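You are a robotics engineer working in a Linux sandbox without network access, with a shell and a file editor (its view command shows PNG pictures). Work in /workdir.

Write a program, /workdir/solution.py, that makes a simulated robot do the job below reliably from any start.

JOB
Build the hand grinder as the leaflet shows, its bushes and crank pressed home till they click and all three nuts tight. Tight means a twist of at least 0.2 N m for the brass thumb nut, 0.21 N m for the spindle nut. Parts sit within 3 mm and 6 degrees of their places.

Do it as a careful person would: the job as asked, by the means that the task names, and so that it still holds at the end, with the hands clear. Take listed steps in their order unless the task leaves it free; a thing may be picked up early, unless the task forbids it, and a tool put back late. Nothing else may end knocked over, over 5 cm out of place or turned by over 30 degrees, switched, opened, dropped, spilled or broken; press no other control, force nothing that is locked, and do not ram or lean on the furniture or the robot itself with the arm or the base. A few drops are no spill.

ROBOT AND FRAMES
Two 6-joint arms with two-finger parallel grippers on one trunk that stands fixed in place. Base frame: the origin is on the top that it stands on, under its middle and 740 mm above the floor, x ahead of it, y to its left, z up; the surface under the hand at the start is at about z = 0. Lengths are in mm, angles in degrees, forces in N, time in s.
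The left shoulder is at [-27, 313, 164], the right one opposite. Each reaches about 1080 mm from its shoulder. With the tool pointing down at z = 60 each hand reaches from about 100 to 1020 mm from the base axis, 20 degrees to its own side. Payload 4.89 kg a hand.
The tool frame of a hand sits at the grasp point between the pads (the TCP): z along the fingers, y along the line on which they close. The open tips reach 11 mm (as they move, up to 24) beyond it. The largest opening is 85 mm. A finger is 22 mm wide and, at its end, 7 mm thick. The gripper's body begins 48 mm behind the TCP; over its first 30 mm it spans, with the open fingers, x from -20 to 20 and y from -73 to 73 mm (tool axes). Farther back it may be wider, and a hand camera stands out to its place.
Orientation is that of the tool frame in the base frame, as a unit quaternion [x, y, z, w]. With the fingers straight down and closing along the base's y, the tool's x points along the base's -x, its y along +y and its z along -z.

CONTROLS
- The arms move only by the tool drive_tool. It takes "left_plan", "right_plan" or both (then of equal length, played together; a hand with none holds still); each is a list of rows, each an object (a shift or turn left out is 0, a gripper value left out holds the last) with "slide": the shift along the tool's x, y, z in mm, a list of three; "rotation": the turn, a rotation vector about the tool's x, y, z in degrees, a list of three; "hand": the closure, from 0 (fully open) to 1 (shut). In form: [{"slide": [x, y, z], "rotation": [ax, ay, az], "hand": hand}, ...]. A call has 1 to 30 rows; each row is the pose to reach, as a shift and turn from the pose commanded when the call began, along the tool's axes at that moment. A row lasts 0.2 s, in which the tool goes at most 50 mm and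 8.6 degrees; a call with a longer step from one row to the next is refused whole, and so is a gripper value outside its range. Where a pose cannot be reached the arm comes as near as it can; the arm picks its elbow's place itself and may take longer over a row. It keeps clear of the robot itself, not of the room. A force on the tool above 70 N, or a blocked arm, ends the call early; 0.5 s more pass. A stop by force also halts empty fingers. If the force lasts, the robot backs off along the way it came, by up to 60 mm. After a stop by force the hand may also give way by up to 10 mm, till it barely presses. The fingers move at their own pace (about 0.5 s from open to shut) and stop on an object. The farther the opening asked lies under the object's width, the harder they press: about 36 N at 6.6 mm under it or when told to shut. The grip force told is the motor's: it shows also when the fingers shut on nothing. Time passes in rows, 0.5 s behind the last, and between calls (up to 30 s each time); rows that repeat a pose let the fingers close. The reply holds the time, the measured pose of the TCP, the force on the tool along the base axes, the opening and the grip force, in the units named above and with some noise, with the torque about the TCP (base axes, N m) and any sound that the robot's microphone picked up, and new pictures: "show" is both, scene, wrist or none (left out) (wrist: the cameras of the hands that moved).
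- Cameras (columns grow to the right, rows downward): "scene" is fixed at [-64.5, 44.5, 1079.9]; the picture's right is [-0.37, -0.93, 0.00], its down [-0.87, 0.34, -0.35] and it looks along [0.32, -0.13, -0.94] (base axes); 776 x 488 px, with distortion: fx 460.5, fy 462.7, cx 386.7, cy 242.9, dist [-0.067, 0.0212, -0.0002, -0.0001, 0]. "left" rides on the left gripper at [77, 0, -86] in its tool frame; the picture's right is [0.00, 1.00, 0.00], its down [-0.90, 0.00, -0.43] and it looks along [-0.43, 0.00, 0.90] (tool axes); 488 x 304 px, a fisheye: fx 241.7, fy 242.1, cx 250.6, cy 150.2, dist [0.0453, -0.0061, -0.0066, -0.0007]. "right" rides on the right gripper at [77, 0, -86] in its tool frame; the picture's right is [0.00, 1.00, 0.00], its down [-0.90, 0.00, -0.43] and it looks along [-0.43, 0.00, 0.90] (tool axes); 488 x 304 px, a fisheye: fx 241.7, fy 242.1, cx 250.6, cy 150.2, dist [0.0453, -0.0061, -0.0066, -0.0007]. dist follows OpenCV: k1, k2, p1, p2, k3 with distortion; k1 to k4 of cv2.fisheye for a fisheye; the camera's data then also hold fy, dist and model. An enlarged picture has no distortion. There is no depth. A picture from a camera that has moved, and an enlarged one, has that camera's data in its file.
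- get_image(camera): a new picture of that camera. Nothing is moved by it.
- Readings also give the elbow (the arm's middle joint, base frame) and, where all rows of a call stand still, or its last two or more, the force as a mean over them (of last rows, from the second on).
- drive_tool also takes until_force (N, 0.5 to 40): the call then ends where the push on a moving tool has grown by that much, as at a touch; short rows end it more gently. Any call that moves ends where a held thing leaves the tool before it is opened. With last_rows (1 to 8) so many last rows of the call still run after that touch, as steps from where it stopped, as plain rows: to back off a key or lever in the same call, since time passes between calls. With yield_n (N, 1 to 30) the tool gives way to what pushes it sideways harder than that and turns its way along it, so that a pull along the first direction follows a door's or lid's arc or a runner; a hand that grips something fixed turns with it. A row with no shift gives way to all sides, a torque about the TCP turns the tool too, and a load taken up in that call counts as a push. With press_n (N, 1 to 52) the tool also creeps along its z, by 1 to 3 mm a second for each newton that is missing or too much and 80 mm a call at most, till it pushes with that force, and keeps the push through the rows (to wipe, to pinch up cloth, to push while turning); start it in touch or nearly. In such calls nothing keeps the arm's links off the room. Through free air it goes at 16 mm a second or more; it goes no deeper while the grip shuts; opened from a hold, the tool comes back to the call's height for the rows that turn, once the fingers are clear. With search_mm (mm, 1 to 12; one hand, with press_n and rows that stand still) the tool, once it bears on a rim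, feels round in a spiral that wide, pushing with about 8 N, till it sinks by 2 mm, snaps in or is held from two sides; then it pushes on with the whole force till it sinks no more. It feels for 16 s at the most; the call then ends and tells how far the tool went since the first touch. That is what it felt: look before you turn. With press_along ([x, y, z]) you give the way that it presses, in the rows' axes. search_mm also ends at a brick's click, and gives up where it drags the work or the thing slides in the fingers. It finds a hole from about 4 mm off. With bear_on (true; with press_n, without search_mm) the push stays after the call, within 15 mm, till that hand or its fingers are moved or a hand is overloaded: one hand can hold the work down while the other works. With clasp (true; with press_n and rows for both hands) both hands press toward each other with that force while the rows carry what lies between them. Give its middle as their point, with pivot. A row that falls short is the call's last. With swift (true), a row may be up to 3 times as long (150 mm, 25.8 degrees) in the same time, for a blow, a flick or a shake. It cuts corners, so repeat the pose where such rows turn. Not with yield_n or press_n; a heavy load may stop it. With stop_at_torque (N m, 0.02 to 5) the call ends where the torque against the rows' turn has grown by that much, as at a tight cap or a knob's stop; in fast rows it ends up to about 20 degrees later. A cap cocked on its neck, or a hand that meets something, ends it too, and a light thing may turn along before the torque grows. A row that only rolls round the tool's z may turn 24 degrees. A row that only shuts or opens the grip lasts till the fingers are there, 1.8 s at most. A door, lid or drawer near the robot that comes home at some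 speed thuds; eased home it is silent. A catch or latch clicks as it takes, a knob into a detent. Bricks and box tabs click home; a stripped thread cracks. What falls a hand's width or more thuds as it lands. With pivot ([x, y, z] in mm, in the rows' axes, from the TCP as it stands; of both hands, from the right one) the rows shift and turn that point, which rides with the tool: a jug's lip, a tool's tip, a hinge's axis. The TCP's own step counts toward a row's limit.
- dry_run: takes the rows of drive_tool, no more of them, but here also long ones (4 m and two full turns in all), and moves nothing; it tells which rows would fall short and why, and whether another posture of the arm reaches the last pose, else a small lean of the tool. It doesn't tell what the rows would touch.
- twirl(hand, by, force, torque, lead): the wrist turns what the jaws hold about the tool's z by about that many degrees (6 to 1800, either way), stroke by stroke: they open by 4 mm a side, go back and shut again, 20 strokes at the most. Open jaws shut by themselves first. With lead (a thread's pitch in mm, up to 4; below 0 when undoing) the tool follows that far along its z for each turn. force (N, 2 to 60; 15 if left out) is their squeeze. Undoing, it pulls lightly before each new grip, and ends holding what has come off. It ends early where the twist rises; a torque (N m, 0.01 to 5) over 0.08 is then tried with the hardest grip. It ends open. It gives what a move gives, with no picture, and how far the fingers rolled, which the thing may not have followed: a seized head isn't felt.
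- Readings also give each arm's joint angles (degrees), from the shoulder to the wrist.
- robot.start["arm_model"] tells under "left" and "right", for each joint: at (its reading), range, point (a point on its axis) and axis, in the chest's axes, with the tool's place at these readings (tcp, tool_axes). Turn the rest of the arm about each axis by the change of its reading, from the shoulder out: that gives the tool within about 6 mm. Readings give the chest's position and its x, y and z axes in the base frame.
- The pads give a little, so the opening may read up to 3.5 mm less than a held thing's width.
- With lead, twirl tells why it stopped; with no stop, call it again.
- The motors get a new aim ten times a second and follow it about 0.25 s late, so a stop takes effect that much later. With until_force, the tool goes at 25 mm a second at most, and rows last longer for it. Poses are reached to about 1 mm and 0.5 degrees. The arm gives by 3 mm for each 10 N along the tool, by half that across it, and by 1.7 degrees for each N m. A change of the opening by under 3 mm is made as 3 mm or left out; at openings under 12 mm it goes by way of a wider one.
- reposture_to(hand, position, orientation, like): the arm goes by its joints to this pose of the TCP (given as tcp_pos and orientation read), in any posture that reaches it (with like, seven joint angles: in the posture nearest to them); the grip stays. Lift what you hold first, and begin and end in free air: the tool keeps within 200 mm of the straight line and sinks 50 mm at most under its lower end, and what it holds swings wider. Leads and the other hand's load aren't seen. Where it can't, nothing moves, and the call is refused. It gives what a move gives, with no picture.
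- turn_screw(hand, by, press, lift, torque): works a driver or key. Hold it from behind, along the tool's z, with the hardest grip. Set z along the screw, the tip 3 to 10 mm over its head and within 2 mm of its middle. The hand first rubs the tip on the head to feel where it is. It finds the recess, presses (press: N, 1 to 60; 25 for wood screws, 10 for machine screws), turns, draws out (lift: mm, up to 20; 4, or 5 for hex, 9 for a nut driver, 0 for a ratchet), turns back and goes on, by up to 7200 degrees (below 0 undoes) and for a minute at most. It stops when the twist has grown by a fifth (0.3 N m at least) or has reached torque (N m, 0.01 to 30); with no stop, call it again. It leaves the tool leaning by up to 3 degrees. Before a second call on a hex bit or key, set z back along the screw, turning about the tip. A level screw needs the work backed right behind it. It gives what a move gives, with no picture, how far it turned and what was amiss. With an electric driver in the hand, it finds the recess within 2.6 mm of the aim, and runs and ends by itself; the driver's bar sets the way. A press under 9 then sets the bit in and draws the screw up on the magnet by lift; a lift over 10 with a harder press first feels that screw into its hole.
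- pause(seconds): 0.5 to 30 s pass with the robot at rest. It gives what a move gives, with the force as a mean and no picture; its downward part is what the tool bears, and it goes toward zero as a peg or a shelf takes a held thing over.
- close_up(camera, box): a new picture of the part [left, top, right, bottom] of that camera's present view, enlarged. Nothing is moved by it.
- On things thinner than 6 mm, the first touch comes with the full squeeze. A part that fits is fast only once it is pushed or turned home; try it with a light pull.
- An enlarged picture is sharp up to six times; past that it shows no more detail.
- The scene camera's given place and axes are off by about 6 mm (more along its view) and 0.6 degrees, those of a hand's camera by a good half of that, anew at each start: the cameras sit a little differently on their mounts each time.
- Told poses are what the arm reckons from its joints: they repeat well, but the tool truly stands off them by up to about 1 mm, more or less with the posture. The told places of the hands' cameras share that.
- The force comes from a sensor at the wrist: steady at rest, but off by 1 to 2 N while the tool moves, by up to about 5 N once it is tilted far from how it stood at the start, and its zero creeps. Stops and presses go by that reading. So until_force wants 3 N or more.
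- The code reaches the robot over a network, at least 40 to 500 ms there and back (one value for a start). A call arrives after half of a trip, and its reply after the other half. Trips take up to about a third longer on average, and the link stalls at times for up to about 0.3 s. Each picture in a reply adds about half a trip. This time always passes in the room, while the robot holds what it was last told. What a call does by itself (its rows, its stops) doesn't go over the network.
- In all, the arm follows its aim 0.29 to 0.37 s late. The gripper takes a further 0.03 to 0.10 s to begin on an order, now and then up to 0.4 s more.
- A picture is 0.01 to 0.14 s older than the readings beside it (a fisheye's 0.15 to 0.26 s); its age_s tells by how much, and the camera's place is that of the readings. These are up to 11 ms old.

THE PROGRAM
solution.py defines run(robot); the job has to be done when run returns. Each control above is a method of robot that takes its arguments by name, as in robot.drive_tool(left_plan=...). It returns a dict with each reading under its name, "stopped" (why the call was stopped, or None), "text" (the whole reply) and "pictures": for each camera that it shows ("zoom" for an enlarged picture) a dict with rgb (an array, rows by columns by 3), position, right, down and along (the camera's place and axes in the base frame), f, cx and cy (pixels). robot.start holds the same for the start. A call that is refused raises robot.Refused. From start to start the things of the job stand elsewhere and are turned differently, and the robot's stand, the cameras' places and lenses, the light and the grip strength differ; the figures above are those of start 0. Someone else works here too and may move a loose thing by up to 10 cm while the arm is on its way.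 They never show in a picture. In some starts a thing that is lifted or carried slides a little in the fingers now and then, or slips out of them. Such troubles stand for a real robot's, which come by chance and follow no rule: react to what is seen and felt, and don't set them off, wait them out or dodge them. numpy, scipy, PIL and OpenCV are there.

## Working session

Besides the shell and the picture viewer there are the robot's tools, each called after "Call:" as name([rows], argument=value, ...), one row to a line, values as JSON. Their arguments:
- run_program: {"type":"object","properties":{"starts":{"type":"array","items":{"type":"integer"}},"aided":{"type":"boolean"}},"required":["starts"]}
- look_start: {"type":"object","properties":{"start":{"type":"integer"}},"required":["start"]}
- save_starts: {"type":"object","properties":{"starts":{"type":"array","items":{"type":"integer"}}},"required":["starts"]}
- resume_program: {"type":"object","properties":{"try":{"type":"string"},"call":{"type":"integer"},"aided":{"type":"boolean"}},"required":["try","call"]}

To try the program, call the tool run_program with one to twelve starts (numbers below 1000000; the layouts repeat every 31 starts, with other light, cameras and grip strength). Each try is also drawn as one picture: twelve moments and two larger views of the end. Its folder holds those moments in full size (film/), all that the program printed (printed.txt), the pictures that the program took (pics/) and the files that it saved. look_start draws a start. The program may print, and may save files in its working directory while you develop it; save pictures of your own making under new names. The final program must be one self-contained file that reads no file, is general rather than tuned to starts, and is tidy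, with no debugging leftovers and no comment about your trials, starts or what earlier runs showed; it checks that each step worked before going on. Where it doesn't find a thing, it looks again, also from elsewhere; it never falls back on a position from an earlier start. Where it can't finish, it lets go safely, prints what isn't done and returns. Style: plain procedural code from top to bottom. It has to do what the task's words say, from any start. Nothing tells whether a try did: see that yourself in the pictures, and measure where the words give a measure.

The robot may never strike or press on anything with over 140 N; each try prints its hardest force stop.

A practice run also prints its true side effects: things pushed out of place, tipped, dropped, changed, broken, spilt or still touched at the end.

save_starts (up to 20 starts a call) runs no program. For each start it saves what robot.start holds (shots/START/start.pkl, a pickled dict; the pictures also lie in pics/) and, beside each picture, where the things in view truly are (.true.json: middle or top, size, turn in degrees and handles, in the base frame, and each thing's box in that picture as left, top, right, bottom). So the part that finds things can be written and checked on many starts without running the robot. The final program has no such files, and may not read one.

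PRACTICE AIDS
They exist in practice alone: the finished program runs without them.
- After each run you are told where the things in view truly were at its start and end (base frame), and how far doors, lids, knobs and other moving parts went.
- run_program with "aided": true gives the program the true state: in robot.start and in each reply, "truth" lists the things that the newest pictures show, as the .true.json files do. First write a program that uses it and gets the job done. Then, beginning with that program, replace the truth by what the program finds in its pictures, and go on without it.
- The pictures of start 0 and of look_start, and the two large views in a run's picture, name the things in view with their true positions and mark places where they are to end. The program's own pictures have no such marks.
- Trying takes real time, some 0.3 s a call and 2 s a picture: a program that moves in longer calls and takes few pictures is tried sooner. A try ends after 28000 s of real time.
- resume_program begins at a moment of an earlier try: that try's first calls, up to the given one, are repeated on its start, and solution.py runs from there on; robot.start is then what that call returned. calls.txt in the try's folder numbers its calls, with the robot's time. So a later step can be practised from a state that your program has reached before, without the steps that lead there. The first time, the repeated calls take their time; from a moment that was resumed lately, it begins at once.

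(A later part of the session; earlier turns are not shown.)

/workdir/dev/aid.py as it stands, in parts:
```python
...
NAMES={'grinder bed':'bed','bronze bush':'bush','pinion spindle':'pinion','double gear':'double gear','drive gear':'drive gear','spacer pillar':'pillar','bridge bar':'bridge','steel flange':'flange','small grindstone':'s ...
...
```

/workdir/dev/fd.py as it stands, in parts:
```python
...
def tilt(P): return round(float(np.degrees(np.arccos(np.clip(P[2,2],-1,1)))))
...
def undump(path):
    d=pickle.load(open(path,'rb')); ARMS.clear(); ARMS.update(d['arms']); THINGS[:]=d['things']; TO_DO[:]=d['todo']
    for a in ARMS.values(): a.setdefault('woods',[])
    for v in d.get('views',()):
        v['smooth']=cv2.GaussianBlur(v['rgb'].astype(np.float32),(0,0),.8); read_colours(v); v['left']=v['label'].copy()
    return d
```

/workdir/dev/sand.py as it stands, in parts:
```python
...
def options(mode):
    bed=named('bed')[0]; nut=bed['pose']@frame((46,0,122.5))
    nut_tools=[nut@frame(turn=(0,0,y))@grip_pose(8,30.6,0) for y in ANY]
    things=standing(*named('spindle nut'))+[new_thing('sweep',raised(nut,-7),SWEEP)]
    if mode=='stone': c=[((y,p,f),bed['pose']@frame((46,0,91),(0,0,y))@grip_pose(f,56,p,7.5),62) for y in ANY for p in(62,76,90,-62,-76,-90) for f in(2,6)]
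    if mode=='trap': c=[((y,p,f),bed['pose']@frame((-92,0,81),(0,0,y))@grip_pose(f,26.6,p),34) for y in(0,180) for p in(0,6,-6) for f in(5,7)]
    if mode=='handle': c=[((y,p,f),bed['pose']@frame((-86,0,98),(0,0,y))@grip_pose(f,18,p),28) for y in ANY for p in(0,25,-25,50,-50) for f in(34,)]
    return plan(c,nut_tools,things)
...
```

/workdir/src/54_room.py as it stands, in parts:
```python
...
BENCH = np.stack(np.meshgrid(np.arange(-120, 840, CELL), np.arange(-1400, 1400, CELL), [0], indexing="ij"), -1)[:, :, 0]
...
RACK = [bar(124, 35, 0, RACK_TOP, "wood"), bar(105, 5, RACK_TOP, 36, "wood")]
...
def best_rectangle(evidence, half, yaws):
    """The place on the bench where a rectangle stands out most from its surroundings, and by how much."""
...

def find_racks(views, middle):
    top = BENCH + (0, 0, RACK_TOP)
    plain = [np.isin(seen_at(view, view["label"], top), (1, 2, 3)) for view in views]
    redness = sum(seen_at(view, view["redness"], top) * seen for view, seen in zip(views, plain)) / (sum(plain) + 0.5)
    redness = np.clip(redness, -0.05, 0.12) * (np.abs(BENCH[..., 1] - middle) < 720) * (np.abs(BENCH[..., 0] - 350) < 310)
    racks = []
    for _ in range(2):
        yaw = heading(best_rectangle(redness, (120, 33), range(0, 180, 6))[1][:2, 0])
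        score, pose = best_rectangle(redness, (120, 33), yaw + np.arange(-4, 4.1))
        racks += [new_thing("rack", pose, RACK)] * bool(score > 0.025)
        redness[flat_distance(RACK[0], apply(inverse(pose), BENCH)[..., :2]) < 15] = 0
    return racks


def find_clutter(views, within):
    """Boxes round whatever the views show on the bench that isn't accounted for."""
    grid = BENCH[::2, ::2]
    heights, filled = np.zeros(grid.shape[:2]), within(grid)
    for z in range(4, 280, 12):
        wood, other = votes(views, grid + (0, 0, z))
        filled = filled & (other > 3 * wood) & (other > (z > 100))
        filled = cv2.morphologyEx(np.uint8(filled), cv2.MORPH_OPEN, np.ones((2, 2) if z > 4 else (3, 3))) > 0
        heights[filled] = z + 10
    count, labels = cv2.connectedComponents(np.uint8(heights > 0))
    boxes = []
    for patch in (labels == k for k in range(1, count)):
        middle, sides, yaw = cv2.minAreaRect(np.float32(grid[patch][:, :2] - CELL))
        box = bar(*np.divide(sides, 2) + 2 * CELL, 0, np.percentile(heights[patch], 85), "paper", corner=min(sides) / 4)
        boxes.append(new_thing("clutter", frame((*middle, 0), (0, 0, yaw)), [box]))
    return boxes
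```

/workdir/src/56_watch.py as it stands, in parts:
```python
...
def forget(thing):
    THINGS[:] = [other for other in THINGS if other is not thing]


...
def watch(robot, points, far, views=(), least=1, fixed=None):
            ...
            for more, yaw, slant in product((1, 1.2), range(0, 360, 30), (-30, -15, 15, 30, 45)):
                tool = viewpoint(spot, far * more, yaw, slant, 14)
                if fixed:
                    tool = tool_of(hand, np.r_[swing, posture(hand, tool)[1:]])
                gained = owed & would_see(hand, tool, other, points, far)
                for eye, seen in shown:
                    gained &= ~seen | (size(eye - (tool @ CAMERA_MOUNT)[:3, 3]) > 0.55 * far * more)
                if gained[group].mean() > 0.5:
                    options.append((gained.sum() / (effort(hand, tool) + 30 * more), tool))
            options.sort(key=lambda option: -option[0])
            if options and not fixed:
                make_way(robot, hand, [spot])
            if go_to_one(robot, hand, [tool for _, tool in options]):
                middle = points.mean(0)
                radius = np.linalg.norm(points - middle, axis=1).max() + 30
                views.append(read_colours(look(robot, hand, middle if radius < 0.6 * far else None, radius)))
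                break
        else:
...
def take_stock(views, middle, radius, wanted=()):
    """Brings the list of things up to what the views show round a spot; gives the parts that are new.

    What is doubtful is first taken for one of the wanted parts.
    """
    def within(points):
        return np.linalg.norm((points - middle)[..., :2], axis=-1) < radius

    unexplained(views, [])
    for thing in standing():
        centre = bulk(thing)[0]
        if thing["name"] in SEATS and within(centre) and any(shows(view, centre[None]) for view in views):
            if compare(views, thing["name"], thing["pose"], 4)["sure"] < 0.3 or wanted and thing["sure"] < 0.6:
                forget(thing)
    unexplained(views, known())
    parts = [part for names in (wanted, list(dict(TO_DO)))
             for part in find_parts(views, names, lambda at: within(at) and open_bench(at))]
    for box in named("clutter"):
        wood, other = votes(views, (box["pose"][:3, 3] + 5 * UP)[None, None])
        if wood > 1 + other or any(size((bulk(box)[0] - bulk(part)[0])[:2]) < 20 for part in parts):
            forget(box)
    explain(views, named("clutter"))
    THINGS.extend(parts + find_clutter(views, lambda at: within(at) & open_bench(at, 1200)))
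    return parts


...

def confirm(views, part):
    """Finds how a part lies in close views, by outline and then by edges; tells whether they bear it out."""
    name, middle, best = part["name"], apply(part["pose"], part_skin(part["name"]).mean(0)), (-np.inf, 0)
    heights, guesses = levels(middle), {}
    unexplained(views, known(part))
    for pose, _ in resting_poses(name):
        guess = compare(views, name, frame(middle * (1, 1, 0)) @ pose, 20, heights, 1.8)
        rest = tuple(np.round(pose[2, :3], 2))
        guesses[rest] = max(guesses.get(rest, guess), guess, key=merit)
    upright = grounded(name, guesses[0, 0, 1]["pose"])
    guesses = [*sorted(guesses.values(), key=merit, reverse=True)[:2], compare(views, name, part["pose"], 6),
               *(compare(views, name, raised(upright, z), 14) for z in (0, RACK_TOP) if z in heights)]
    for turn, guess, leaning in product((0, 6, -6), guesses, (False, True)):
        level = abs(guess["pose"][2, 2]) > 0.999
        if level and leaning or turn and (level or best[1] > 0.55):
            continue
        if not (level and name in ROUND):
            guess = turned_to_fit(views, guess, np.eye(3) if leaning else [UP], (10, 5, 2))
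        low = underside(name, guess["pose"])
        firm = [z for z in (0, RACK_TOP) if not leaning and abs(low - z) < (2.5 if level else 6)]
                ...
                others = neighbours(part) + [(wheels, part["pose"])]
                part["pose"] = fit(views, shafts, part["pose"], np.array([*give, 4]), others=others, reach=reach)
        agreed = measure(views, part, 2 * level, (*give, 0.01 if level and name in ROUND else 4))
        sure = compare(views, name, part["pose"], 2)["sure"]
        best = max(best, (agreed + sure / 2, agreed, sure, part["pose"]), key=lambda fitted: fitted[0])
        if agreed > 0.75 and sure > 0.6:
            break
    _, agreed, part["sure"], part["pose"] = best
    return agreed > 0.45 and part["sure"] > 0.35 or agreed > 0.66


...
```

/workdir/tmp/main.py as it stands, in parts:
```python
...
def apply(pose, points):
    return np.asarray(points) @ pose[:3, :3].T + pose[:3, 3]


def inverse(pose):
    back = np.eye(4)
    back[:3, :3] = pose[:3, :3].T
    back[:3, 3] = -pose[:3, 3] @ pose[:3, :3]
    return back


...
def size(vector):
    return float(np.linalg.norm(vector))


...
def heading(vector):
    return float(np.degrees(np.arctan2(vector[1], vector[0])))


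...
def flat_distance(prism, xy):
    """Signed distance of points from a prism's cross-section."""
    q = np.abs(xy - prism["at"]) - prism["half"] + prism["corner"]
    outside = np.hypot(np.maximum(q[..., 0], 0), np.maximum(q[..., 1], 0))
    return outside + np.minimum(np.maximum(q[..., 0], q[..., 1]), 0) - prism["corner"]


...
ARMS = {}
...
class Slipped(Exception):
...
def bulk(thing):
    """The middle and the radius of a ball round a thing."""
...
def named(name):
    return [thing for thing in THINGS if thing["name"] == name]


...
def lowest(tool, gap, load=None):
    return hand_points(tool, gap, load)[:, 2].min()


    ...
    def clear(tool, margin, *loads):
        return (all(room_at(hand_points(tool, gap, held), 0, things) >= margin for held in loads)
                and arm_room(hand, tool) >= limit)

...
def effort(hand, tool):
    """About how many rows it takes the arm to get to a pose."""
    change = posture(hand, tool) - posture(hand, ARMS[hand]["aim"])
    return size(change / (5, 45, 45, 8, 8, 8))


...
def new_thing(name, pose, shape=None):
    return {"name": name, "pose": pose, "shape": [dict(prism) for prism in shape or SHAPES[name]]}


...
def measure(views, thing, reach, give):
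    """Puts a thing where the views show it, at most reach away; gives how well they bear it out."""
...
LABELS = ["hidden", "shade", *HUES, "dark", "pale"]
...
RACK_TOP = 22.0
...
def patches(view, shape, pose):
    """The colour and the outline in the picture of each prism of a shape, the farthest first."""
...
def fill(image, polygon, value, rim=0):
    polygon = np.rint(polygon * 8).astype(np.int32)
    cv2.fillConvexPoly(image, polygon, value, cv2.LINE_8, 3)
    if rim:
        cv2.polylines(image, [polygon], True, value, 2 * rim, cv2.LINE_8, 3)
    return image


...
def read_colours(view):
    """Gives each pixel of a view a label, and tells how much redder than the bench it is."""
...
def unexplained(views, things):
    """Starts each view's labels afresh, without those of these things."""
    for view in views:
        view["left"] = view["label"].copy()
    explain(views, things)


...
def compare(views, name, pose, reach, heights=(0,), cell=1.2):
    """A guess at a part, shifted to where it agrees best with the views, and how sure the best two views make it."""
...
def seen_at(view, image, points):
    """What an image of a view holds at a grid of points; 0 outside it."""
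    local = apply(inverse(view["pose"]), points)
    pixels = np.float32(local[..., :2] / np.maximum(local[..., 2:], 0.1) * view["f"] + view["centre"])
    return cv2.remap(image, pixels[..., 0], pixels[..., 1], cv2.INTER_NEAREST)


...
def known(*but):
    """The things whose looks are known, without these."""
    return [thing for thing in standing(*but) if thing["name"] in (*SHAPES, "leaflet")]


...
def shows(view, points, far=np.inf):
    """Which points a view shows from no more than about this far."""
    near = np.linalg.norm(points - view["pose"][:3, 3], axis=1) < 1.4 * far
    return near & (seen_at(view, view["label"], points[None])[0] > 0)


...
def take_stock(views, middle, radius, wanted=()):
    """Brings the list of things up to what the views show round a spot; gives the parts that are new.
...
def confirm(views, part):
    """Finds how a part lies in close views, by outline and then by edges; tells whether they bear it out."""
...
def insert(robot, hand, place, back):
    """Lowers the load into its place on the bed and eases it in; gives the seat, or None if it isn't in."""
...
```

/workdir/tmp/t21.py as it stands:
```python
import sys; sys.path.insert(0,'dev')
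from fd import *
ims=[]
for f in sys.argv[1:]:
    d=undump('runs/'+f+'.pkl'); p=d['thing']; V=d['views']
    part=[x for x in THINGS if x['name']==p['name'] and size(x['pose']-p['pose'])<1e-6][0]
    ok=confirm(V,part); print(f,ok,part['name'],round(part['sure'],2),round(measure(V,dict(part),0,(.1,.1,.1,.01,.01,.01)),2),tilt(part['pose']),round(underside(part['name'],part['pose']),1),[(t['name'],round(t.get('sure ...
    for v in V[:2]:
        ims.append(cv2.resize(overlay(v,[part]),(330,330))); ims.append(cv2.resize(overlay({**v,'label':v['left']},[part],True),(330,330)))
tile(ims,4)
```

```bash
cd /workdir; python tmp/t21.py 043_start8/i826 043_start0/i705 043_start0/i722 038_start2/i228
```

```text
043_start8/i826 True tool rest 0.68 0.46 103 -10.1 [('tool rest', np.float64(0.68)), ('clutter', 0)]
043_start0/i705 True tool rest 0.64 0.49 95 -7.5 [('tool rest', np.float64(0.64)), ('double gear', np.float64(0.59)), ('clutter', 0), ('clutter', 0)]
043_start0/i722 True tool rest 0.58 0.48 81 1.5 [('tool rest', np.float64(0.58)), ('double gear', np.float64(0.59)), ('clutter', 0), ('tool rest', np.float64(0.42)), ('tool rest', np.float64(0.43))]
038_start2/i228 True spindle nut 0.58 0.45 89 27.8 [('flange', np.float64(0.9)), ('pillar', np.float64(0.53)), ('spindle nut', np.float64(0.58))]
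```

View /workdir/tmp/a.png

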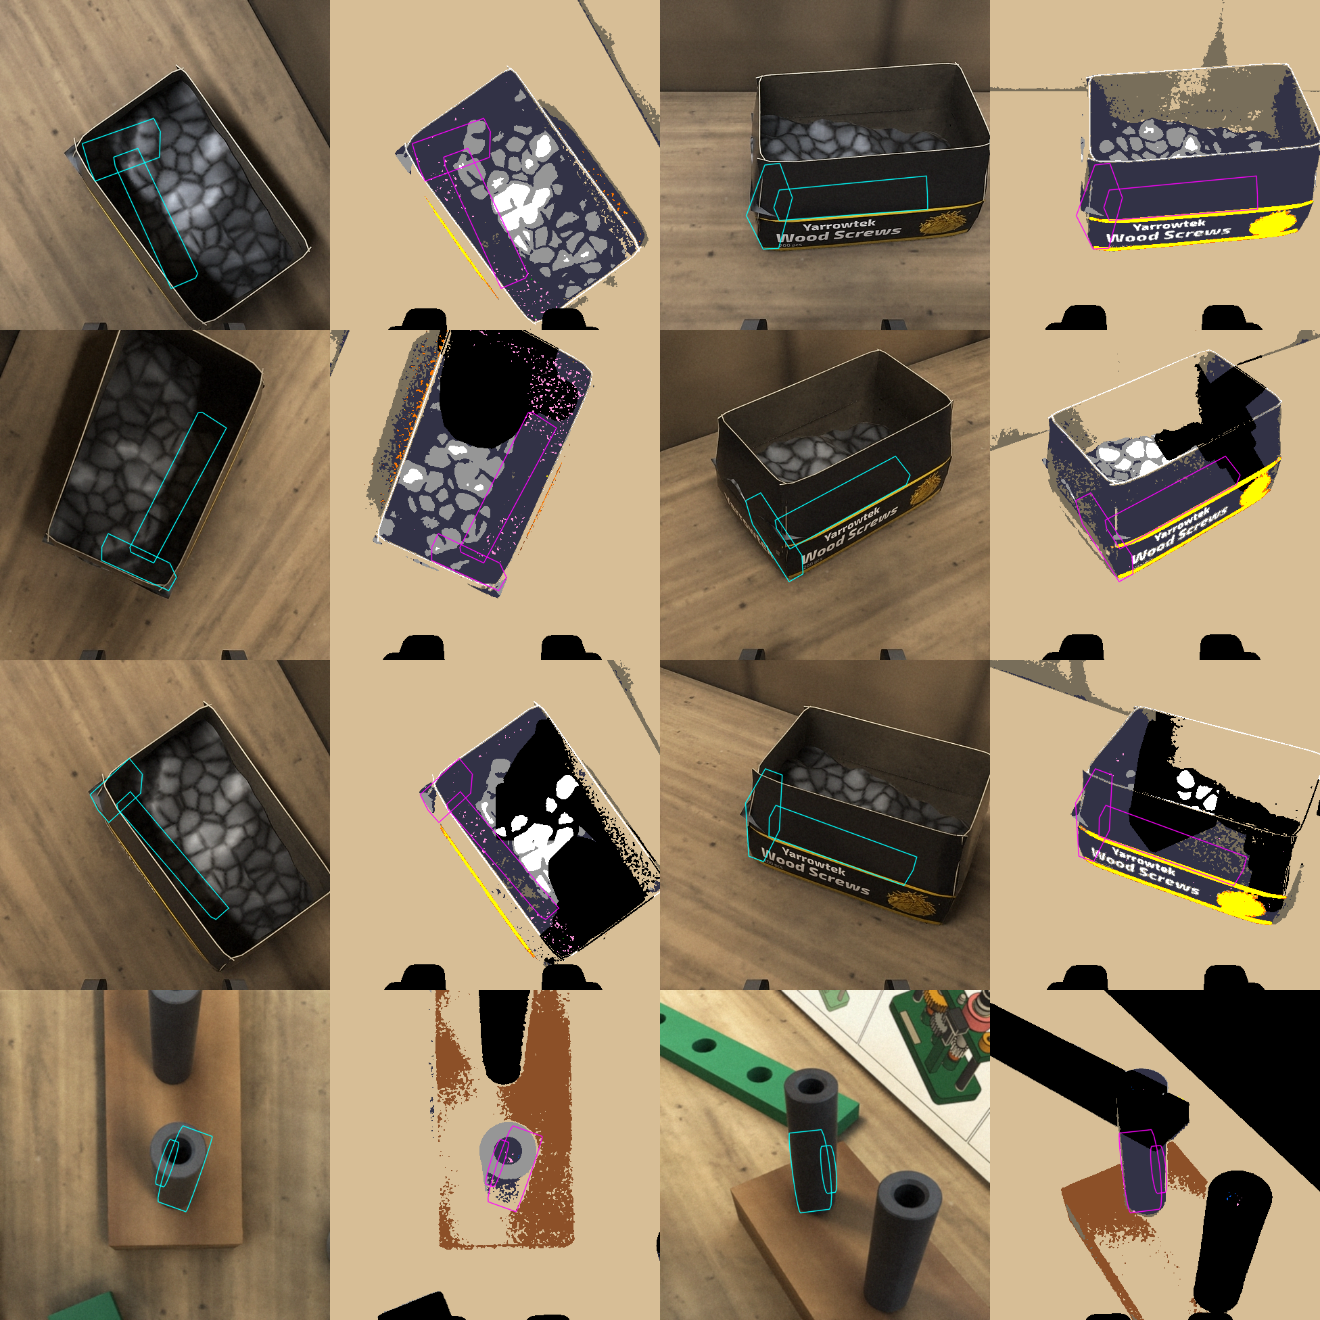

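```bash
cd /workdir; cat > tmp/t22.py <<'E'
import sys; sys.path.insert(0,'dev')
from fd import *
import glob,re
def crowding(views, thing):
    shares=[]
    middle=bulk(thing)[0]
    for view in views:
        if not shows(view, middle[None])[0] and not seen_at(view, view['label']+1, middle[None,None])[0,0]: continue
        pixel = size(middle - view["pose"][:3, 3]) / view["f"]
        inner, outer = np.zeros((2, *view["left"].shape), np.uint8)
        for _, polygon in patches(view, thing["shape"], thing["pose"]):
            fill(inner, polygon, 1, int((view["slack"] + 1) / pixel) + 1)
            fill(outer, polygon, 1, int((view["slack"] + 9) / pixel) + 2)
        ring = view["left"][outer > inner]
        if (ring>0).mean()>0.3: shares.append((WORTH[MAIN_COLOUR.get(thing["name"], "grey")][ring[ring>0]] > 0.6).mean())
    return shares
out=[]
for f in sorted(glob.glob('runs/04[123]*/s[0-9]*.pkl')):
    d=undump(f); V=d['views']
    if d['radius']<800: continue
    parts=take_stock(V,d['middle'],d['radius'])
    for p in parts:
        c=bulk(p)[0]
        T=[t for t in d['truth'] if size(c[:2]-t['centre'][:2])<30]
        real=any(NAMES.get(t['name'])==p['name'] for t in T)
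        unexplained(V,[t for t in known(p) if t['name'] not in SEATS or t['sure']>0.7])
        s=crowding(V,p)
        if s and (np.median(s)>0.15 or not real): print(f[5:],p['name'],np.round(c).astype(int).tolist(),'REAL' if real else 'ghost?',[t['name'] for t in T if not real][:1],f"sure {p['sure']:.2f} med {np.median(s):.2f} min {min(s):.2f} n{len(s)}",flush=True)
E
timeout 560 python tmp/t22.py > tmp/o22.txt 2>&1; grep -c . tmp/o22.txt; grep REAL tmp/o22.txt | cut -c1-150 | head -30; grep ghost tmp/o22.txt | cut -c1-150 | head -70
```

```text
151
041_start5/s197.pkl double gear [321, 611, 34] REAL [] sure 0.92 med 0.22 min 0.01 n5
042_start13/s88.pkl double gear [330, 393, 30] REAL [] sure 0.53 med 0.26 min 0.14 n5
043_start10/s99.pkl double gear [124, 241, 34] REAL [] sure 0.97 med 0.20 min 0.00 n7
043_start12/s96.pkl tool rest [595, -326, 42] REAL [] sure 0.66 med 0.18 min 0.00 n7
043_start16/s459.pkl pillar [446, -225, 28] REAL [] sure 0.41 med 0.17 min 0.07 n5
041_start11/s175.pkl crank [456, -335, 52] ghost? [] sure 0.75 med 0.00 min 0.00 n4
041_start11/s175.pkl double gear [661, -412, 24] ghost? [] sure 0.44 med 0.30 min 0.20 n3
041_start11/s175.pkl double gear [664, 527, 34] ghost? [] sure 0.82 med 0.49 min 0.35 n4
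041_start11/s175.pkl spindle nut [279, -88, 8] ghost? [] sure 0.88 med 0.00 min 0.00 n5
041_start11/s98.pkl crank [456, -335, 52] ghost? [] sure 0.72 med 0.00 min 0.00 n7
041_start11/s98.pkl thumb nut [636, 515, 13] ghost? [] sure 0.67 med 0.11 min 0.05 n5
041_start11/s98.pkl double gear [663, 520, 31] ghost? [] sure 0.81 med 0.32 min 0.27 n5
041_start11/s98.pkl double gear [647, -425, 31] ghost? [] sure 0.53 med 0.23 min 0.15 n3
041_start11/s98.pkl spindle nut [236, 405, 8] ghost? ['drive gear'] sure 0.60 med 0.06 min 0.00 n5
041_start11/s98.pkl spindle nut [279, -89, 8] ghost? [] sure 0.80 med 0.00 min 0.00 n4
041_start13/s168.pkl crank [433, -418, 13] ghost? [] sure 0.64 med 0.04 min 0.03 n3
041_start13/s168.pkl bush [345, 265, 10] ghost? [] sure 0.43 med 0.13 min 0.00 n7
041_start13/s168.pkl bush [351, 298, 10] ghost? [] sure 0.55 med 0.22 min 0.00 n6
041_start13/s168.pkl double gear [666, 418, 31] ghost? [] sure 0.82 med 0.29 min 0.19 n8
041_start13/s168.pkl double gear [648, -519, 31] ghost? [] sure 0.58 med 0.17 min 0.02 n4
041_start13/s168.pkl double gear [589, -22, 34] ghost? [] sure 0.78 med 0.82 min 0.77 n4
041_start13/s168.pkl spindle nut [257, -386, 8] ghost? [] sure 0.78 med 0.00 min 0.00 n4
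041_start13/s490.pkl double gear [619, 127, 31] ghost? [] sure 0.80 med 0.73 min 0.67 n4
041_start13/s490.pkl double gear [650, -520, 31] ghost? [] sure 0.46 med 0.25 min 0.13 n5
041_start13/s490.pkl double gear [666, 410, 31] ghost? [] sure 0.77 med 0.27 min 0.20 n5
041_start13/s490.pkl tool rest [702, -280, 14] ghost? [] sure 0.45 med 0.61 min 0.44 n4
041_start13/s490.pkl flange [565, -34, 4] ghost? [] sure 0.50 med 0.50 min 0.35 n3
041_start13/s650.pkl thumb nut [633, 420, 13] ghost? [] sure 0.49 med 0.05 min 0.03 n3
041_start13/s650.pkl double gear [648, -519, 31] ghost? [] sure 0.44 med 0.18 min 0.13 n6
041_start13/s650.pkl double gear [730, -251, 31] ghost? [] sure 0.77 med 0.77 min 0.71 n3
041_start13/s650.pkl flange [555, -183, 22] ghost? [] sure 0.46 med 0.34 min 0.25 n6
041_start13/s650.pkl flange [561, -234, 17] ghost? [] sure 0.69 med 0.51 min 0.05 n5
041_start13/s91.pkl crank [435, -413, 48] ghost? [] sure 0.77 med 0.00 min 0.00 n4
041_start13/s91.pkl thumb nut [634, 414, 13] ghost? [] sure 0.55 med 0.06 min 0.05 n2
041_start13/s91.pkl double gear [650, -518, 31] ghost? [] sure 0.44 med 0.13 min 0.13 n2
041_start13/s91.pkl spindle nut [257, -385, 8] ghost? [] sure 0.83 med 0.00 min 0.00 n4
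041_start13/s91.pkl tool rest [642, 460, 9] ghost? [] sure 0.54 med 0.38 min 0.00 n3
041_start17/s201.pkl crank [432, -440, 50] ghost? [] sure 0.75 med 0.00 min 0.00 n5
041_start17/s201.pkl thumb nut [634, 414, 13] ghost? [] sure 0.58 med 0.03 min 0.00 n4
041_start17/s201.pkl double gear [662, 475, 34] ghost? [] sure 0.84 med 0.39 min 0.30 n3
041_start17/s201.pkl double gear [654, -511, 31] ghost? [] sure 0.72 med 0.18 min 0.03 n5
041_start17/s201.pkl double gear [664, 416, 34] ghost? [] sure 0.63 med 0.10 min 0.09 n3
041_start17/s201.pkl spindle nut [292, -385, 8] ghost? [] sure 0.89 med 0.00 min 0.00 n7
041_start17/s84.pkl crank [431, -441, 50] ghost? [] sure 0.77 med 0.00 min 0.00 n5
041_start17/s84.pkl double gear [662, 475, 24] ghost? [] sure 0.83 med 0.46 min 0.45 n3
041_start17/s84.pkl spindle nut [292, -384, 8] ghost? [] sure 0.93 med 0.00 min 0.00 n5
041_start5/s197.pkl crank [436, -198, 50] ghost? [] sure 0.74 med 0.00 min 0.00 n6
041_start5/s197.pkl double gear [650, -324, 31] ghost? [] sure 0.61 med 0.18 min 0.15 n3
041_start5/s197.pkl spindle nut [151, 535, 8] ghost? ['drive gear'] sure 0.49 med 0.06 min 0.05 n5
041_start5/s94.pkl crank [438, -198, 50] ghost? [] sure 0.65 med 0.00 min 0.00 n4
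041_start5/s94.pkl thumb nut [637, 614, 13] ghost? [] sure 0.45 med 0.00 min 0.00 n3
041_start5/s94.pkl double gear [652, -324, 31] ghost? [] sure 0.53 med 0.24 min 0.13 n3
041_start5/s94.pkl double gear [664, 643, 31] ghost? [] sure 0.46 med 0.28 min 0.23 n2
041_start5/s94.pkl tool rest [701, 7, 9] ghost? [] sure 0.63 med 0.47 min 0.33 n5
042_start1/s92.pkl crank [447, -487, 52] ghost? [] sure 0.73 med 0.00 min 0.00 n7
042_start1/s92.pkl thumb nut [637, 316, 7] ghost? [] sure 0.46 med 0.04 min 0.00 n5
042_start1/s92.pkl double gear [661, 331, 34] ghost? [] sure 0.77 med 0.52 min 0.28 n4
042_start1/s92.pkl double gear [659, 381, 34] ghost? [] sure 0.58 med 0.15 min 0.12 n3
042_start1/s92.pkl double gear [643, -627, 31] ghost? [] sure 0.47 med 0.25 min 0.18 n3
042_start1/s92.pkl spindle nut [364, -259, 8] ghost? [] sure 0.86 med 0.00 min 0.00 n5
042_start11/s177.pkl crank [456, -336, 50] ghost? [] sure 0.76 med 0.00 min 0.00 n3
042_start11/s177.pkl bush [430, -130, 10] ghost? ['spacer pillar'] sure 0.43 med 0.03 min 0.00 n4
042_start11/s177.pkl double gear [652, -411, 31] ghost? [] sure 0.48 med 0.24 min 0.17 n2
042_start11/s177.pkl double gear [665, 526, 34] ghost? [] sure 0.83 med 0.40 min 0.33 n4
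042_start11/s177.pkl spindle nut [279, -88, 8] ghost? [] sure 0.91 med 0.00 min 0.00 n6
042_start11/s98.pkl crank [456, -334, 50] ghost? [] sure 0.72 med 0.00 min 0.00 n7
042_start11/s98.pkl thumb nut [633, 516, 13] ghost? [] sure 0.66 med 0.09 min 0.06 n5
042_start11/s98.pkl double gear [662, 520, 31] ghost? [] sure 0.80 med 0.31 min 0.28 n5
042_start11/s98.pkl double gear [646, -425, 31] ghost? [] sure 0.55 med 0.23 min 0.12 n3
042_start11/s98.pkl pillar [226, 404, 9] ghost? ['drive gear'] sure 0.42 med 0.04 min 0.00 n6
042_start11/s98.pkl spindle nut [278, -88, 8] ghost? [] sure 0.84 med 0.00 min 0.00 n4
042_start13/s166.pkl crank [434, -413, 52] ghost? [] sure 0.71 med 0.00 min 0.00 n4
042_start13/s166.pkl double gear [648, -515, 31] ghost? [] sure 0.63 med 0.29 min 0.17 n4
042_start13/s166.pkl double gear [662, 428, 34] ghost? [] sure 0.75 med 0.53 min 0.35 n2
042_start13/s166.pkl spindle nut [258, -387, 8] ghost? [] sure 0.78 med 0.00 min 0.00 n6
```

```bash
cd /workdir; cat > tmp/t23.py <<'E'
import sys; sys.path.insert(0,'dev')
from fd import *
import glob,re
def crowding(views, thing):
    shares=[]
    middle=bulk(thing)[0]
    for view in views:
        pixel = size(middle - view["pose"][:3, 3]) / view["f"]
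        inner, outer = np.zeros((2, *view["left"].shape), np.uint8)
        for _, polygon in patches(view, thing["shape"], thing["pose"]):
            fill(inner, polygon, 1, int(2 / pixel) + 1)
            fill(outer, polygon, 1, int(10 / pixel) + 2)
        ring = view["left"][outer > inner]
        shares.append((WORTH[MAIN_COLOUR.get(thing["name"], "grey")][ring] > 0.6).sum()/(len(ring)+1))
    return shares
for f in sorted(glob.glob('runs/0[34][8123]*/i[0-9]*.pkl')):
    d=undump(f); p=d['thing']; V=d['views']
    part=[x for x in THINGS if x['name']==p['name'] and size(x['pose']-p['pose'])<1e-6][0]
    ok=confirm(V,part); c=bulk(part)[0]
    if not ok: continue
    ag=measure(V,dict(part),0,(.1,.1,.1,.01,.01,.01))
    T=[t for t in d['truth'] if size(c[:2]-t['centre'][:2])<30]
    real=any(NAMES.get(t['name'])==p['name'] for t in T) or not T and c[0]<600 and p['name'] in('crank','spindle nut')
    unexplained(V,named('bed')+named('leaflet'))
    s=crowding(V,part)
    if np.mean(s)>0.1 or not real or ag<0.56 or part['sure']<0.55: print(f[5:],p['name'],np.round(c).astype(int).tolist(),'REAL' if real else 'GHOST',f"t{tilt(part['pose'])} ag {ag:.2f} sure {part['sure']:.2f}",np.round(s,2),flush=True)
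E
timeout 570 python tmp/t23.py 2>&1 | cut -c1-150
```

```text
033_start1/i108.pkl bush [202, -8, 11] REAL t0 ag 0.85 sure 0.47 [0. 0.]
033_start1/i713.pkl flange [208, -104, 111] REAL t0 ag 0.85 sure -0.00 [0. 0.]
033_start12/i639.pkl crank [282, -36, 126] GHOST t0 ag 0.70 sure 0.60 [0. 0.]
033_start12/i681.pkl crank [282, -36, 127] GHOST t0 ag 0.68 sure 0.55 [0. 0.]
033_start12/i720.pkl crank [282, -35, 127] GHOST t0 ag 0.71 sure 0.53 [0. 0.]
038_start2/i137.pkl bush [135, -142, 11] REAL t0 ag 0.79 sure 0.39 [0. 0.]
038_start2/i228.pkl spindle nut [433, -751, 43] GHOST t89 ag 0.45 sure 0.58 [0.07 0.18]
041_start13/i349.pkl pinion [323, -170, 12] REAL t99 ag 0.54 sure 0.76 [0. 0.]
041_start13/i380.pkl double gear [340, 412, 31] REAL t31 ag 0.65 sure 0.89 [0.16 0.07]
041_start13/i542.pkl double gear [340, 412, 31] REAL t32 ag 0.55 sure 0.90 [0.06 0.18]
041_start13/i656.pkl double gear [340, 413, 30] REAL t31 ag 0.67 sure 0.89 [0.07 0.18]
042_start1/i101.pkl bush [202, -8, 11] REAL t0 ag 0.85 sure 0.45 [0. 0.]
042_start1/i722.pkl crank [447, -487, 50] REAL t0 ag 0.54 sure 0.59 [0. 0.]
042_start13/i208.pkl bush [233, 274, 11] REAL t0 ag 0.80 sure 0.53 [0.]
042_start13/i337.pkl double gear [340, 412, 30] REAL t31 ag 0.67 sure 0.89 [0.07 0.17]
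042_start2/i156.pkl bush [453, -281, 11] REAL t0 ag 0.84 sure 0.47 [0. 0.]
042_start2/i199.pkl bush [134, -142, 11] REAL t0 ag 0.81 sure 0.43 [0. 0.]
042_start2/i287.pkl pillar [435, -748, 50] REAL t0 ag 0.74 sure 0.45 [0.   0.01]
042_start6/i230.pkl pinion [214, -35, 56] REAL t0 ag 0.79 sure 0.44 [0. 0.]
042_start6/i401.pkl pillar [430, -169, 50] REAL t0 ag 0.81 sure 0.47 [0.09 0.  ]
043_start0/i705.pkl tool rest [594, 458, 11] GHOST t95 ag 0.49 sure 0.64 [0.68 0.61]
043_start0/i722.pkl tool rest [591, 460, 16] GHOST t81 ag 0.48 sure 0.58 [0.5  0.57]
043_start10/i271.pkl pillar [363, -219, 50] REAL t0 ag 0.85 sure 0.49 [0.   0.17]
043_start12/i666.pkl tool rest [594, -326, 42] REAL t0 ag 0.86 sure 0.65 [0.   0.35]
043_start14/i242.pkl pinion [309, 552, 56] REAL t0 ag 0.78 sure 0.44 [0.   0.02]
043_start8/i257.pkl pinion [309, 191, 56] REAL t0 ag 0.76 sure 0.68 [0.   0.29]
043_start8/i826.pkl tool rest [643, 561, 13] GHOST t103 ag 0.46 sure 0.68 [0.67 0.68]
043_start8/i841.pkl tool rest [646, 560, 12] GHOST t101 ag 0.46 sure 0.64 [0.65 0.69]
043_start8/i856.pkl tool rest [645, 561, 13] GHOST t101 ag 0.46 sure 0.66 [0.64 0.68]
043_start9/i612.pkl flange [200, -343, 4] REAL t0 ag 0.35 sure 0.45 [0.   0.65]
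```

```bash
cd /workdir; python - <<'E'
p='src/54_room.py'; s=open(p).read()
old=s[s.index('def find_racks'):s.index('def find_clutter')]
new='''def find_racks(views, middle):
    """The two wooden blocks, which are redder than the bench."""
    top = BENCH + (0, 0, RACK_TOP)
    labels = np.array([seen_at(view, view["label"], top) for view in views])
    plain = (labels > 0) & (labels <= LABELS.index("brown"))
    redness = sum(seen_at(view, view["redness"], top) * seen for view, seen in zip(views, plain))
    redness = np.clip(redness / ((labels > 0).sum(0) + 0.5), -0.01, 0.12)
    redness *= (np.abs(BENCH[..., 1] - middle) < 720) * (np.abs(BENCH[..., 0] - 350) < 310)
    racks = []
    for _ in range(2):
        yaw = heading(best_rectangle(redness, (120, 33), range(0, 180, 6))[1][:2, 0])
        score, pose = best_rectangle(redness, (120, 33), yaw + np.arange(-4, 4.1))
        racks += [new_thing("rack", pose, RACK)] * bool(score > 0.02)
        redness[flat_distance(RACK[0], apply(inverse(pose), BENCH)[..., :2]) < 15] = 0
    return racks


'''
open('tmp/old_racks.py','w').write(old.replace('find_racks','old_racks'))
s=s.replace(old,new); open(p,'w').write(s)
E
cat > tmp/t24.py <<'E'
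import sys; sys.path.insert(0,'dev')
from fd import *
import lib,glob,re
exec(open('tmp/old_racks.py').read(),lib.__dict__)
br=lib.best_rectangle; S=[]
def spy(e,h,y):
    r=br(e,h,y); S.append(r[0]); return r
lib.best_rectangle=spy
for r in sorted(glob.glob('runs/04[23]*')+glob.glob('runs/041*[57]')+glob.glob('runs/038*[79]')):
    f=min(glob.glob(f'{r}/s[0-9]*.pkl'),key=lambda f:int(re.findall(r's(\d+)\.pkl',f)[0]))
    d=undump(f); V=d['views']; m=d['middle']
    for a in ARMS.values(): a['woods']=[]
    for v in V: read_colours(v)
    out=''
    for fn in(lib.old_racks,lib.find_racks):
        S.clear(); R=fn(V,m[1]); out+=f"| {[(*np.int32(x['pose'][:2,3]).tolist(),round(heading(x['pose'][:2,0]))) for x in R]} {np.round(S[1::2],3)} "
    print(f[5:],out,[(t['centre'][:2],t['yaw']) for t in d['truth'] if 'block' in t['name']][:2],flush=True)
E
python tmp/t24.py
```

```text
038_start19/s86.pkl | [(400, 224, 89), (440, -332, 89)] [0.073 0.067] | [(400, 220, 89), (440, -332, 89)] [0.077 0.059]  []
038_start7/s91.pkl | [(344, -276, 78), (384, 404, 104)] [0.065 0.06 ] | [(344, -276, 78), (384, 404, 104)] [0.06 0.06]  []
041_start17/s84.pkl | [(384, 212, 89), (400, -352, 87)] [0.082 0.054] | [(384, 212, 89), (400, -352, 87)] [0.078 0.051]  []
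041_start5/s94.pkl | [(424, 424, 81), (408, -124, 107)] [0.052 0.049] | [(428, 420, 77), (408, -120, 107)] [0.056 0.043]  []
042_start1/s92.pkl | [(400, 120, 93), (444, -408, 91)] [0.086 0.062] | [(404, 120, 91), (444, -404, 89)] [0.086 0.056]  []
042_start11/s98.pkl | [(400, 320, 92), (448, -276, 93)] [0.078 0.055] | [(400, 320, 91), (448, -272, 93)] [0.082 0.05 ]  []
042_start13/s88.pkl | [(360, 256, 87), (440, -328, 83)] [0.084 0.057] | [(360, 252, 87), (444, -328, 83)] [0.086 0.05 ]  []
042_start18/s94.pkl | [(396, 216, 91), (440, -348, 88)] [0.078 0.063] | [(400, 216, 89), (440, -368, 88)] [0.08  0.058]  []
042_start2/s81.pkl | [(432, -856, 91), (364, -240, 87)] [0.066 0.061] | [(368, -244, 85), (432, -856, 91)] [0.063 0.058]  []
042_start3/s96.pkl | [(396, 248, 80), (452, -332, 86)] [0.093 0.075] | [(396, 248, 80), (452, -332, 86)] [0.091 0.069]  []
042_start4/s91.pkl | [(404, 116, 91), (436, -500, 90)] [0.077 0.062] | [(404, 116, 91), (436, -504, 88)] [0.082 0.057]  []
042_start6/s105.pkl | [(404, 328, 86), (424, -272, 91)] [0.082 0.054] | [(404, 328, 86), (424, -268, 91)] [0.086 0.051]  []
043_start0/s93.pkl | [(348, 220, 91), (356, -308, 84)] [0.085 0.071] | [(352, 220, 91), (356, -308, 84)] [0.089 0.059]  []
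043_start10/s99.pkl | [(356, -312, 87), (352, 216, 91)] [0.074 0.071] | [(352, 216, 91), (356, -312, 86)] [0.074 0.065]  []
043_start12/s96.pkl | [(400, 320, 89), (420, -264, 92)] [0.078 0.053] | [(404, 320, 89), (420, -264, 92)] [0.08  0.048]  []
043_start14/s87.pkl | [(392, 320, 93), (420, -256, 94)] [0.071 0.058] | [(396, 320, 91), (420, -256, 94)] [0.07  0.052]  [([400.0, 320.0], -90.0), ([421.0, -227.0], -85.0)]
043_start15/s90.pkl | [(396, 420, 91), (432, -172, 89)] [0.074 0.059] | [(396, 420, 91), (432, -184, 91)] [0.076 0.053]  []
043_start16/s100.pkl | [(400, 320, 87), (496, 20, 89)] [0.09  0.052] | [(400, 320, 89), (432, -304, 87)] [0.091 0.044]  []
043_start8/s90.pkl | [(396, 320, 89), (368, -276, 87)] [0.088 0.071] | [(400, 320, 91), (368, -276, 87)] [0.088 0.065]  []
043_start9/s83.pkl | [(396, 268, 93), (424, -288, 88)] [0.076 0.068] | [(400, 268, 89), (424, -292, 88)] [0.077 0.064]  []
```

```bash
cd /workdir; python - <<'E'
p='src/56_watch.py'; s=open(p).read()
s=s.replace('''for z in (0, RACK_TOP) if z in heights)]''','''for z in (0, RACK_TOP))]''')
s=s.replace('''                    options.append((gained.sum() / (effort(hand, tool) + 30 * more), tool))
''','''                    cost = effort(hand, tool) + 30 * more + max(90 - lowest(tool, 60), 0)
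                    options.append((gained.sum() / cost, tool))
''')
s=s.replace('''            if compare(views, thing["name"], thing["pose"], 4)["sure"] < 0.3 or wanted and thing["sure"] < 0.6:
                forget(thing)
''','''            doubtful = wanted and (thing["sure"] < 0.6 or thing["name"] not in dict(TO_DO))
            if doubtful or compare(views, thing["name"], thing["pose"], 4)["sure"] < 0.3:
                forget(thing)
''')
s=s.replace('''def confirm(views, part):''','''def stands_out(view, part):
    """Whether little of a part's own colour lies round it, so that it isn't just a patch on a larger thing."""
    pixel = size(bulk(part)[0] - view["pose"][:3, 3]) / view["f"]
    inner, outer = np.zeros((2, *view["label"].shape), np.uint8)
    for _, polygon in patches(view, part["shape"], part["pose"]):
        fill(inner, polygon, 1, int(2 / pixel) + 1)
        fill(outer, polygon, 1, int(10 / pixel) + 2)
    ring = view["left"][outer > inner]
    return (WORTH[MAIN_COLOUR.get(part["name"], "grey")][ring] > 0.6).sum() < 0.3 * len(ring)


def confirm(views, part):''')
s=s.replace('''    return agreed > 0.45 and part["sure"] > 0.35 or agreed > 0.66
''','''    unexplained(views, named("bed") + named("leaflet"))
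    return agreed > 0.66 or agreed > 0.45 and part["sure"] > 0.35 and any(stands_out(view, part) for view in views)
''')
open(p,'w').write(s)
E
python tmp/t21.py 043_start8/i826 043_start0/i705 043_start0/i722 043_start16/i375 043_start9/i612; sed -n '/^\[578 /,/^\[62[0-9] /p' runs/043_start9/log.txt | cut -c1-260 | head -60
```

```text
043_start8/i826 False tool rest 0.68 0.46 103 -10.1 [('tool rest', np.float64(0.68)), ('clutter', 0)]
043_start0/i705 False tool rest 0.64 0.49 95 -7.5 [('tool rest', np.float64(0.64)), ('double gear', np.float64(0.59)), ('clutter', 0), ('clutter', 0)]
043_start0/i722 False tool rest 0.58 0.48 81 1.5 [('tool rest', np.float64(0.58)), ('double gear', np.float64(0.59)), ('clutter', 0), ('tool rest', np.float64(0.42)), ('tool rest', np.float64(0.43))]
043_start16/i375 True pillar 0.76 0.84 0 21.9 [('pillar', np.float64(0.76))]
043_start9/i612 True flange 0.45 0.35 0 0.0 [('tool rest', np.float64(0.6)), ('flange', np.float64(0.45))]
[578 1476s]   height_over(right stone(283.4,-85.1,90.5 t0.1 y97)s0.82 (46.0,0.0,91.0 t0.0 y-165)) -> -0.10 true[283.0, -86.0, 99.0] tilt0 yaw-43.0 z[91.0, 107.0]  
[578 1476s] mount -> None  cpu9 
[578 1476s] mount(flange [46 0 107.30]) 
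[578 1476s]  inspect(flange(251.2,-370.9,-0.0 t0.0 y-3)s0.91) 
[584 1484s]    measure(2views flange(251.2,-370.9,0.0 t0.0 y0)s0.91 2 [6]) -> 0.77 (251.6,-370.7,-0.1 t0.0 y-0)  
[584 1484s]   confirm(2views flange(251.2,-370.9,-0.0 t0.0 y-3)s0.91) -> True flange(251.6,-370.7,-0.1 t0.0 y-0)s0.89 true[251.0, -370.0, 4.0] tilt0 yaw158.0 z[0.0, 8.0]  
[584 1484s]  inspect -> flange(251.6,-370.7,-0.1 t0.0 y-0)s0.89   
[584 1484s]  plan_move(flange(251.6,-370.7,-0.1 t0.0 y-0)s0.89 [24] 35.70 []) -> plan[right c116 w34 b32 pitch25 tool(253.8,-372.5,26.9 t155.0 y141)]   
[588 1491s]   measure(1views flange(251.6,-370.7,-0.1 t0.0 y-0)s0.89 3 [6]) -> 0.06 (254.7,-371.3,-0.1 t0.0 y-0)  
[588 1491s]  take(flange(251.6,-370.7,-0.1 t0.0 y-0)s0.89 plan[right c116 w34 b32 pitch25 tool(253.8,-372.5,26.9 t155.0 y141)]) -> False gap 45.9  
[588 1491s]  inspect(flange(251.6,-370.7,-0.1 t0.0 y-0)s0.89) 
[594 1497s]    measure(2views flange(262.5,-343.0,15.1 t83.5 y-180)s0.89 0 [6]) -> 0.11 (262.3,-342.9,15.2 t82.1 y-179)  
[594 1497s]    measure(2views flange(266.8,-316.2,19.3 t77.6 y-162)s0.89 0 [6]) -> 0.16 (266.9,-314.7,18.3 t78.7 y-159)  
[594 1497s]    measure(2views flange(235.4,-379.7,0.0 t0.0 y0)s0.89 2 [6]) -> 0.05 (236.5,-378.8,-0.0 t0.0 y-0)  
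[594 1497s]    measure(2views flange(245.6,-370.7,0.0 t0.0 y-0)s0.89 2 [6]) -> 0.06 (246.3,-372.0,0.0 t0.0 y-0)  
[594 1497s]    measure(2views flange(223.4,-372.5,0.0 t0.0 y0)s0.89 2 [6]) -> 0.10 (222.1,-370.9,0.0 t0.0 y0)  
[594 1497s]    measure(2views flange(260.8,-341.3,12.8 t91.2 y-1)s0.89 0 [6]) -> 0.09 (260.8,-340.2,12.0 t91.4 y-1)  
[594 1497s]    measure(2views flange(261.0,-319.5,21.9 t77.1 y-158)s0.89 0 [6]) -> 0.07 (261.4,-320.4,24.2 t77.2 y-157)  
[594 1497s]    measure(2views flange(265.7,-345.5,16.4 t93.5 y4)s0.89 0 [6]) -> 0.09 (265.8,-345.0,15.9 t94.3 y3)  
[594 1497s]    measure(2views flange(272.4,-319.2,14.3 t63.3 y175)s0.89 0 [6]) -> 0.07 (272.8,-319.3,13.5 t61.0 y173)  
[594 1497s]   confirm(2views flange(251.6,-370.7,-0.1 t0.0 y-0)s0.89) -> False flange(266.9,-314.7,18.3 t78.7 y-159)s-0.17 true[251.0, -370.0, 4.0] tilt0 yaw158.0 z[0.0, 8.0]  
[594 1497s]   take_stock(2views [252, -371, 4] 39.30) -> []   
[594 1497s]   restock([252, -371, 4] 130) 
[606 1510s]    watch(69pts 285.00) -> 4views   
[606 1510s]    take_stock(4views [252, -371, 4] 150 []) -> [flange(199.6,-343.5,-0.0 t0.0 y-5)s0.86]   
[606 1510s]   restock -> [flange(199.6,-343.5,-0.0 t0.0 y-5)s0.86]   
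[606 1510s]  inspect -> None  cpu3 
[606 1510s]  inspect(flange(199.6,-343.5,-0.0 t0.0 y-5)s0.86) 
[612 1519s]    measure(2views flange(199.6,-343.5,0.0 t0.0 y0)s0.86 2 [6]) -> 0.82 (200.4,-342.9,-0.0 t0.0 y-0)  
[612 1519s]    measure(2views flange(200.5,-342.1,9.4 t92.0 y-61)s0.86 0 [6]) -> 0.07 (200.2,-342.0,8.2 t93.1 y-59)  
[612 1519s]    measure(2views flange(203.2,-347.0,13.8 t128.2 y-53)s0.86 0 [6]) -> 0.27 (203.3,-346.7,12.5 t133.5 y-53)  
[612 1519s]    measure(2views flange(200.8,-343.5,0.0 t0.0 y-5)s0.86 2 [6]) -> 0.82 (200.4,-342.9,0.0 t0.0 y-5)  
[612 1519s]    measure(2views flange(200.8,-343.5,0.0 t0.0 y0)s0.86 2 [6]) -> 0.82 (200.4,-342.9,-0.0 t0.0 y-0)  
[612 1519s]   confirm(2views flange(199.6,-343.5,-0.0 t0.0 y-5)s0.86) -> True flange(200.4,-342.9,0.0 t0.0 y-5)s0.45 true[200.0, -342.0, 4.0] tilt0 yaw161.0 z[0.0, 8.0]  
[612 1519s]  inspect -> flange(200.4,-342.9,0.0 t0.0 y-5)s0.45   
[612 1519s]  plan_move(flange(200.4,-342.9,0.0 t0.0 y-5)s0.45 [24] 35.70 [[right (253.8,-372.5,26.9 t155.0 y141)]]) -> plan[right c181 w34 b32 pitch25 tool(202.3,-340.8,27.0 t155.0 y48)]   
[617 1530s]   measure(1views flange(200.4,-342.9,0.0 t0.0 y-5)s0.45 3 [6]) -> 0.87 (200.2,-342.6,0.0 t0.0 y-5)  
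[620 1535s]  take(flange(200.4,-342.9,0.0 t0.0 y-5)s0.45 plan[right c181 w34 b32 pitch25 tool(202.3,-340.8,27.0 t155.0 y48)]) -> True gap 33.7  
```

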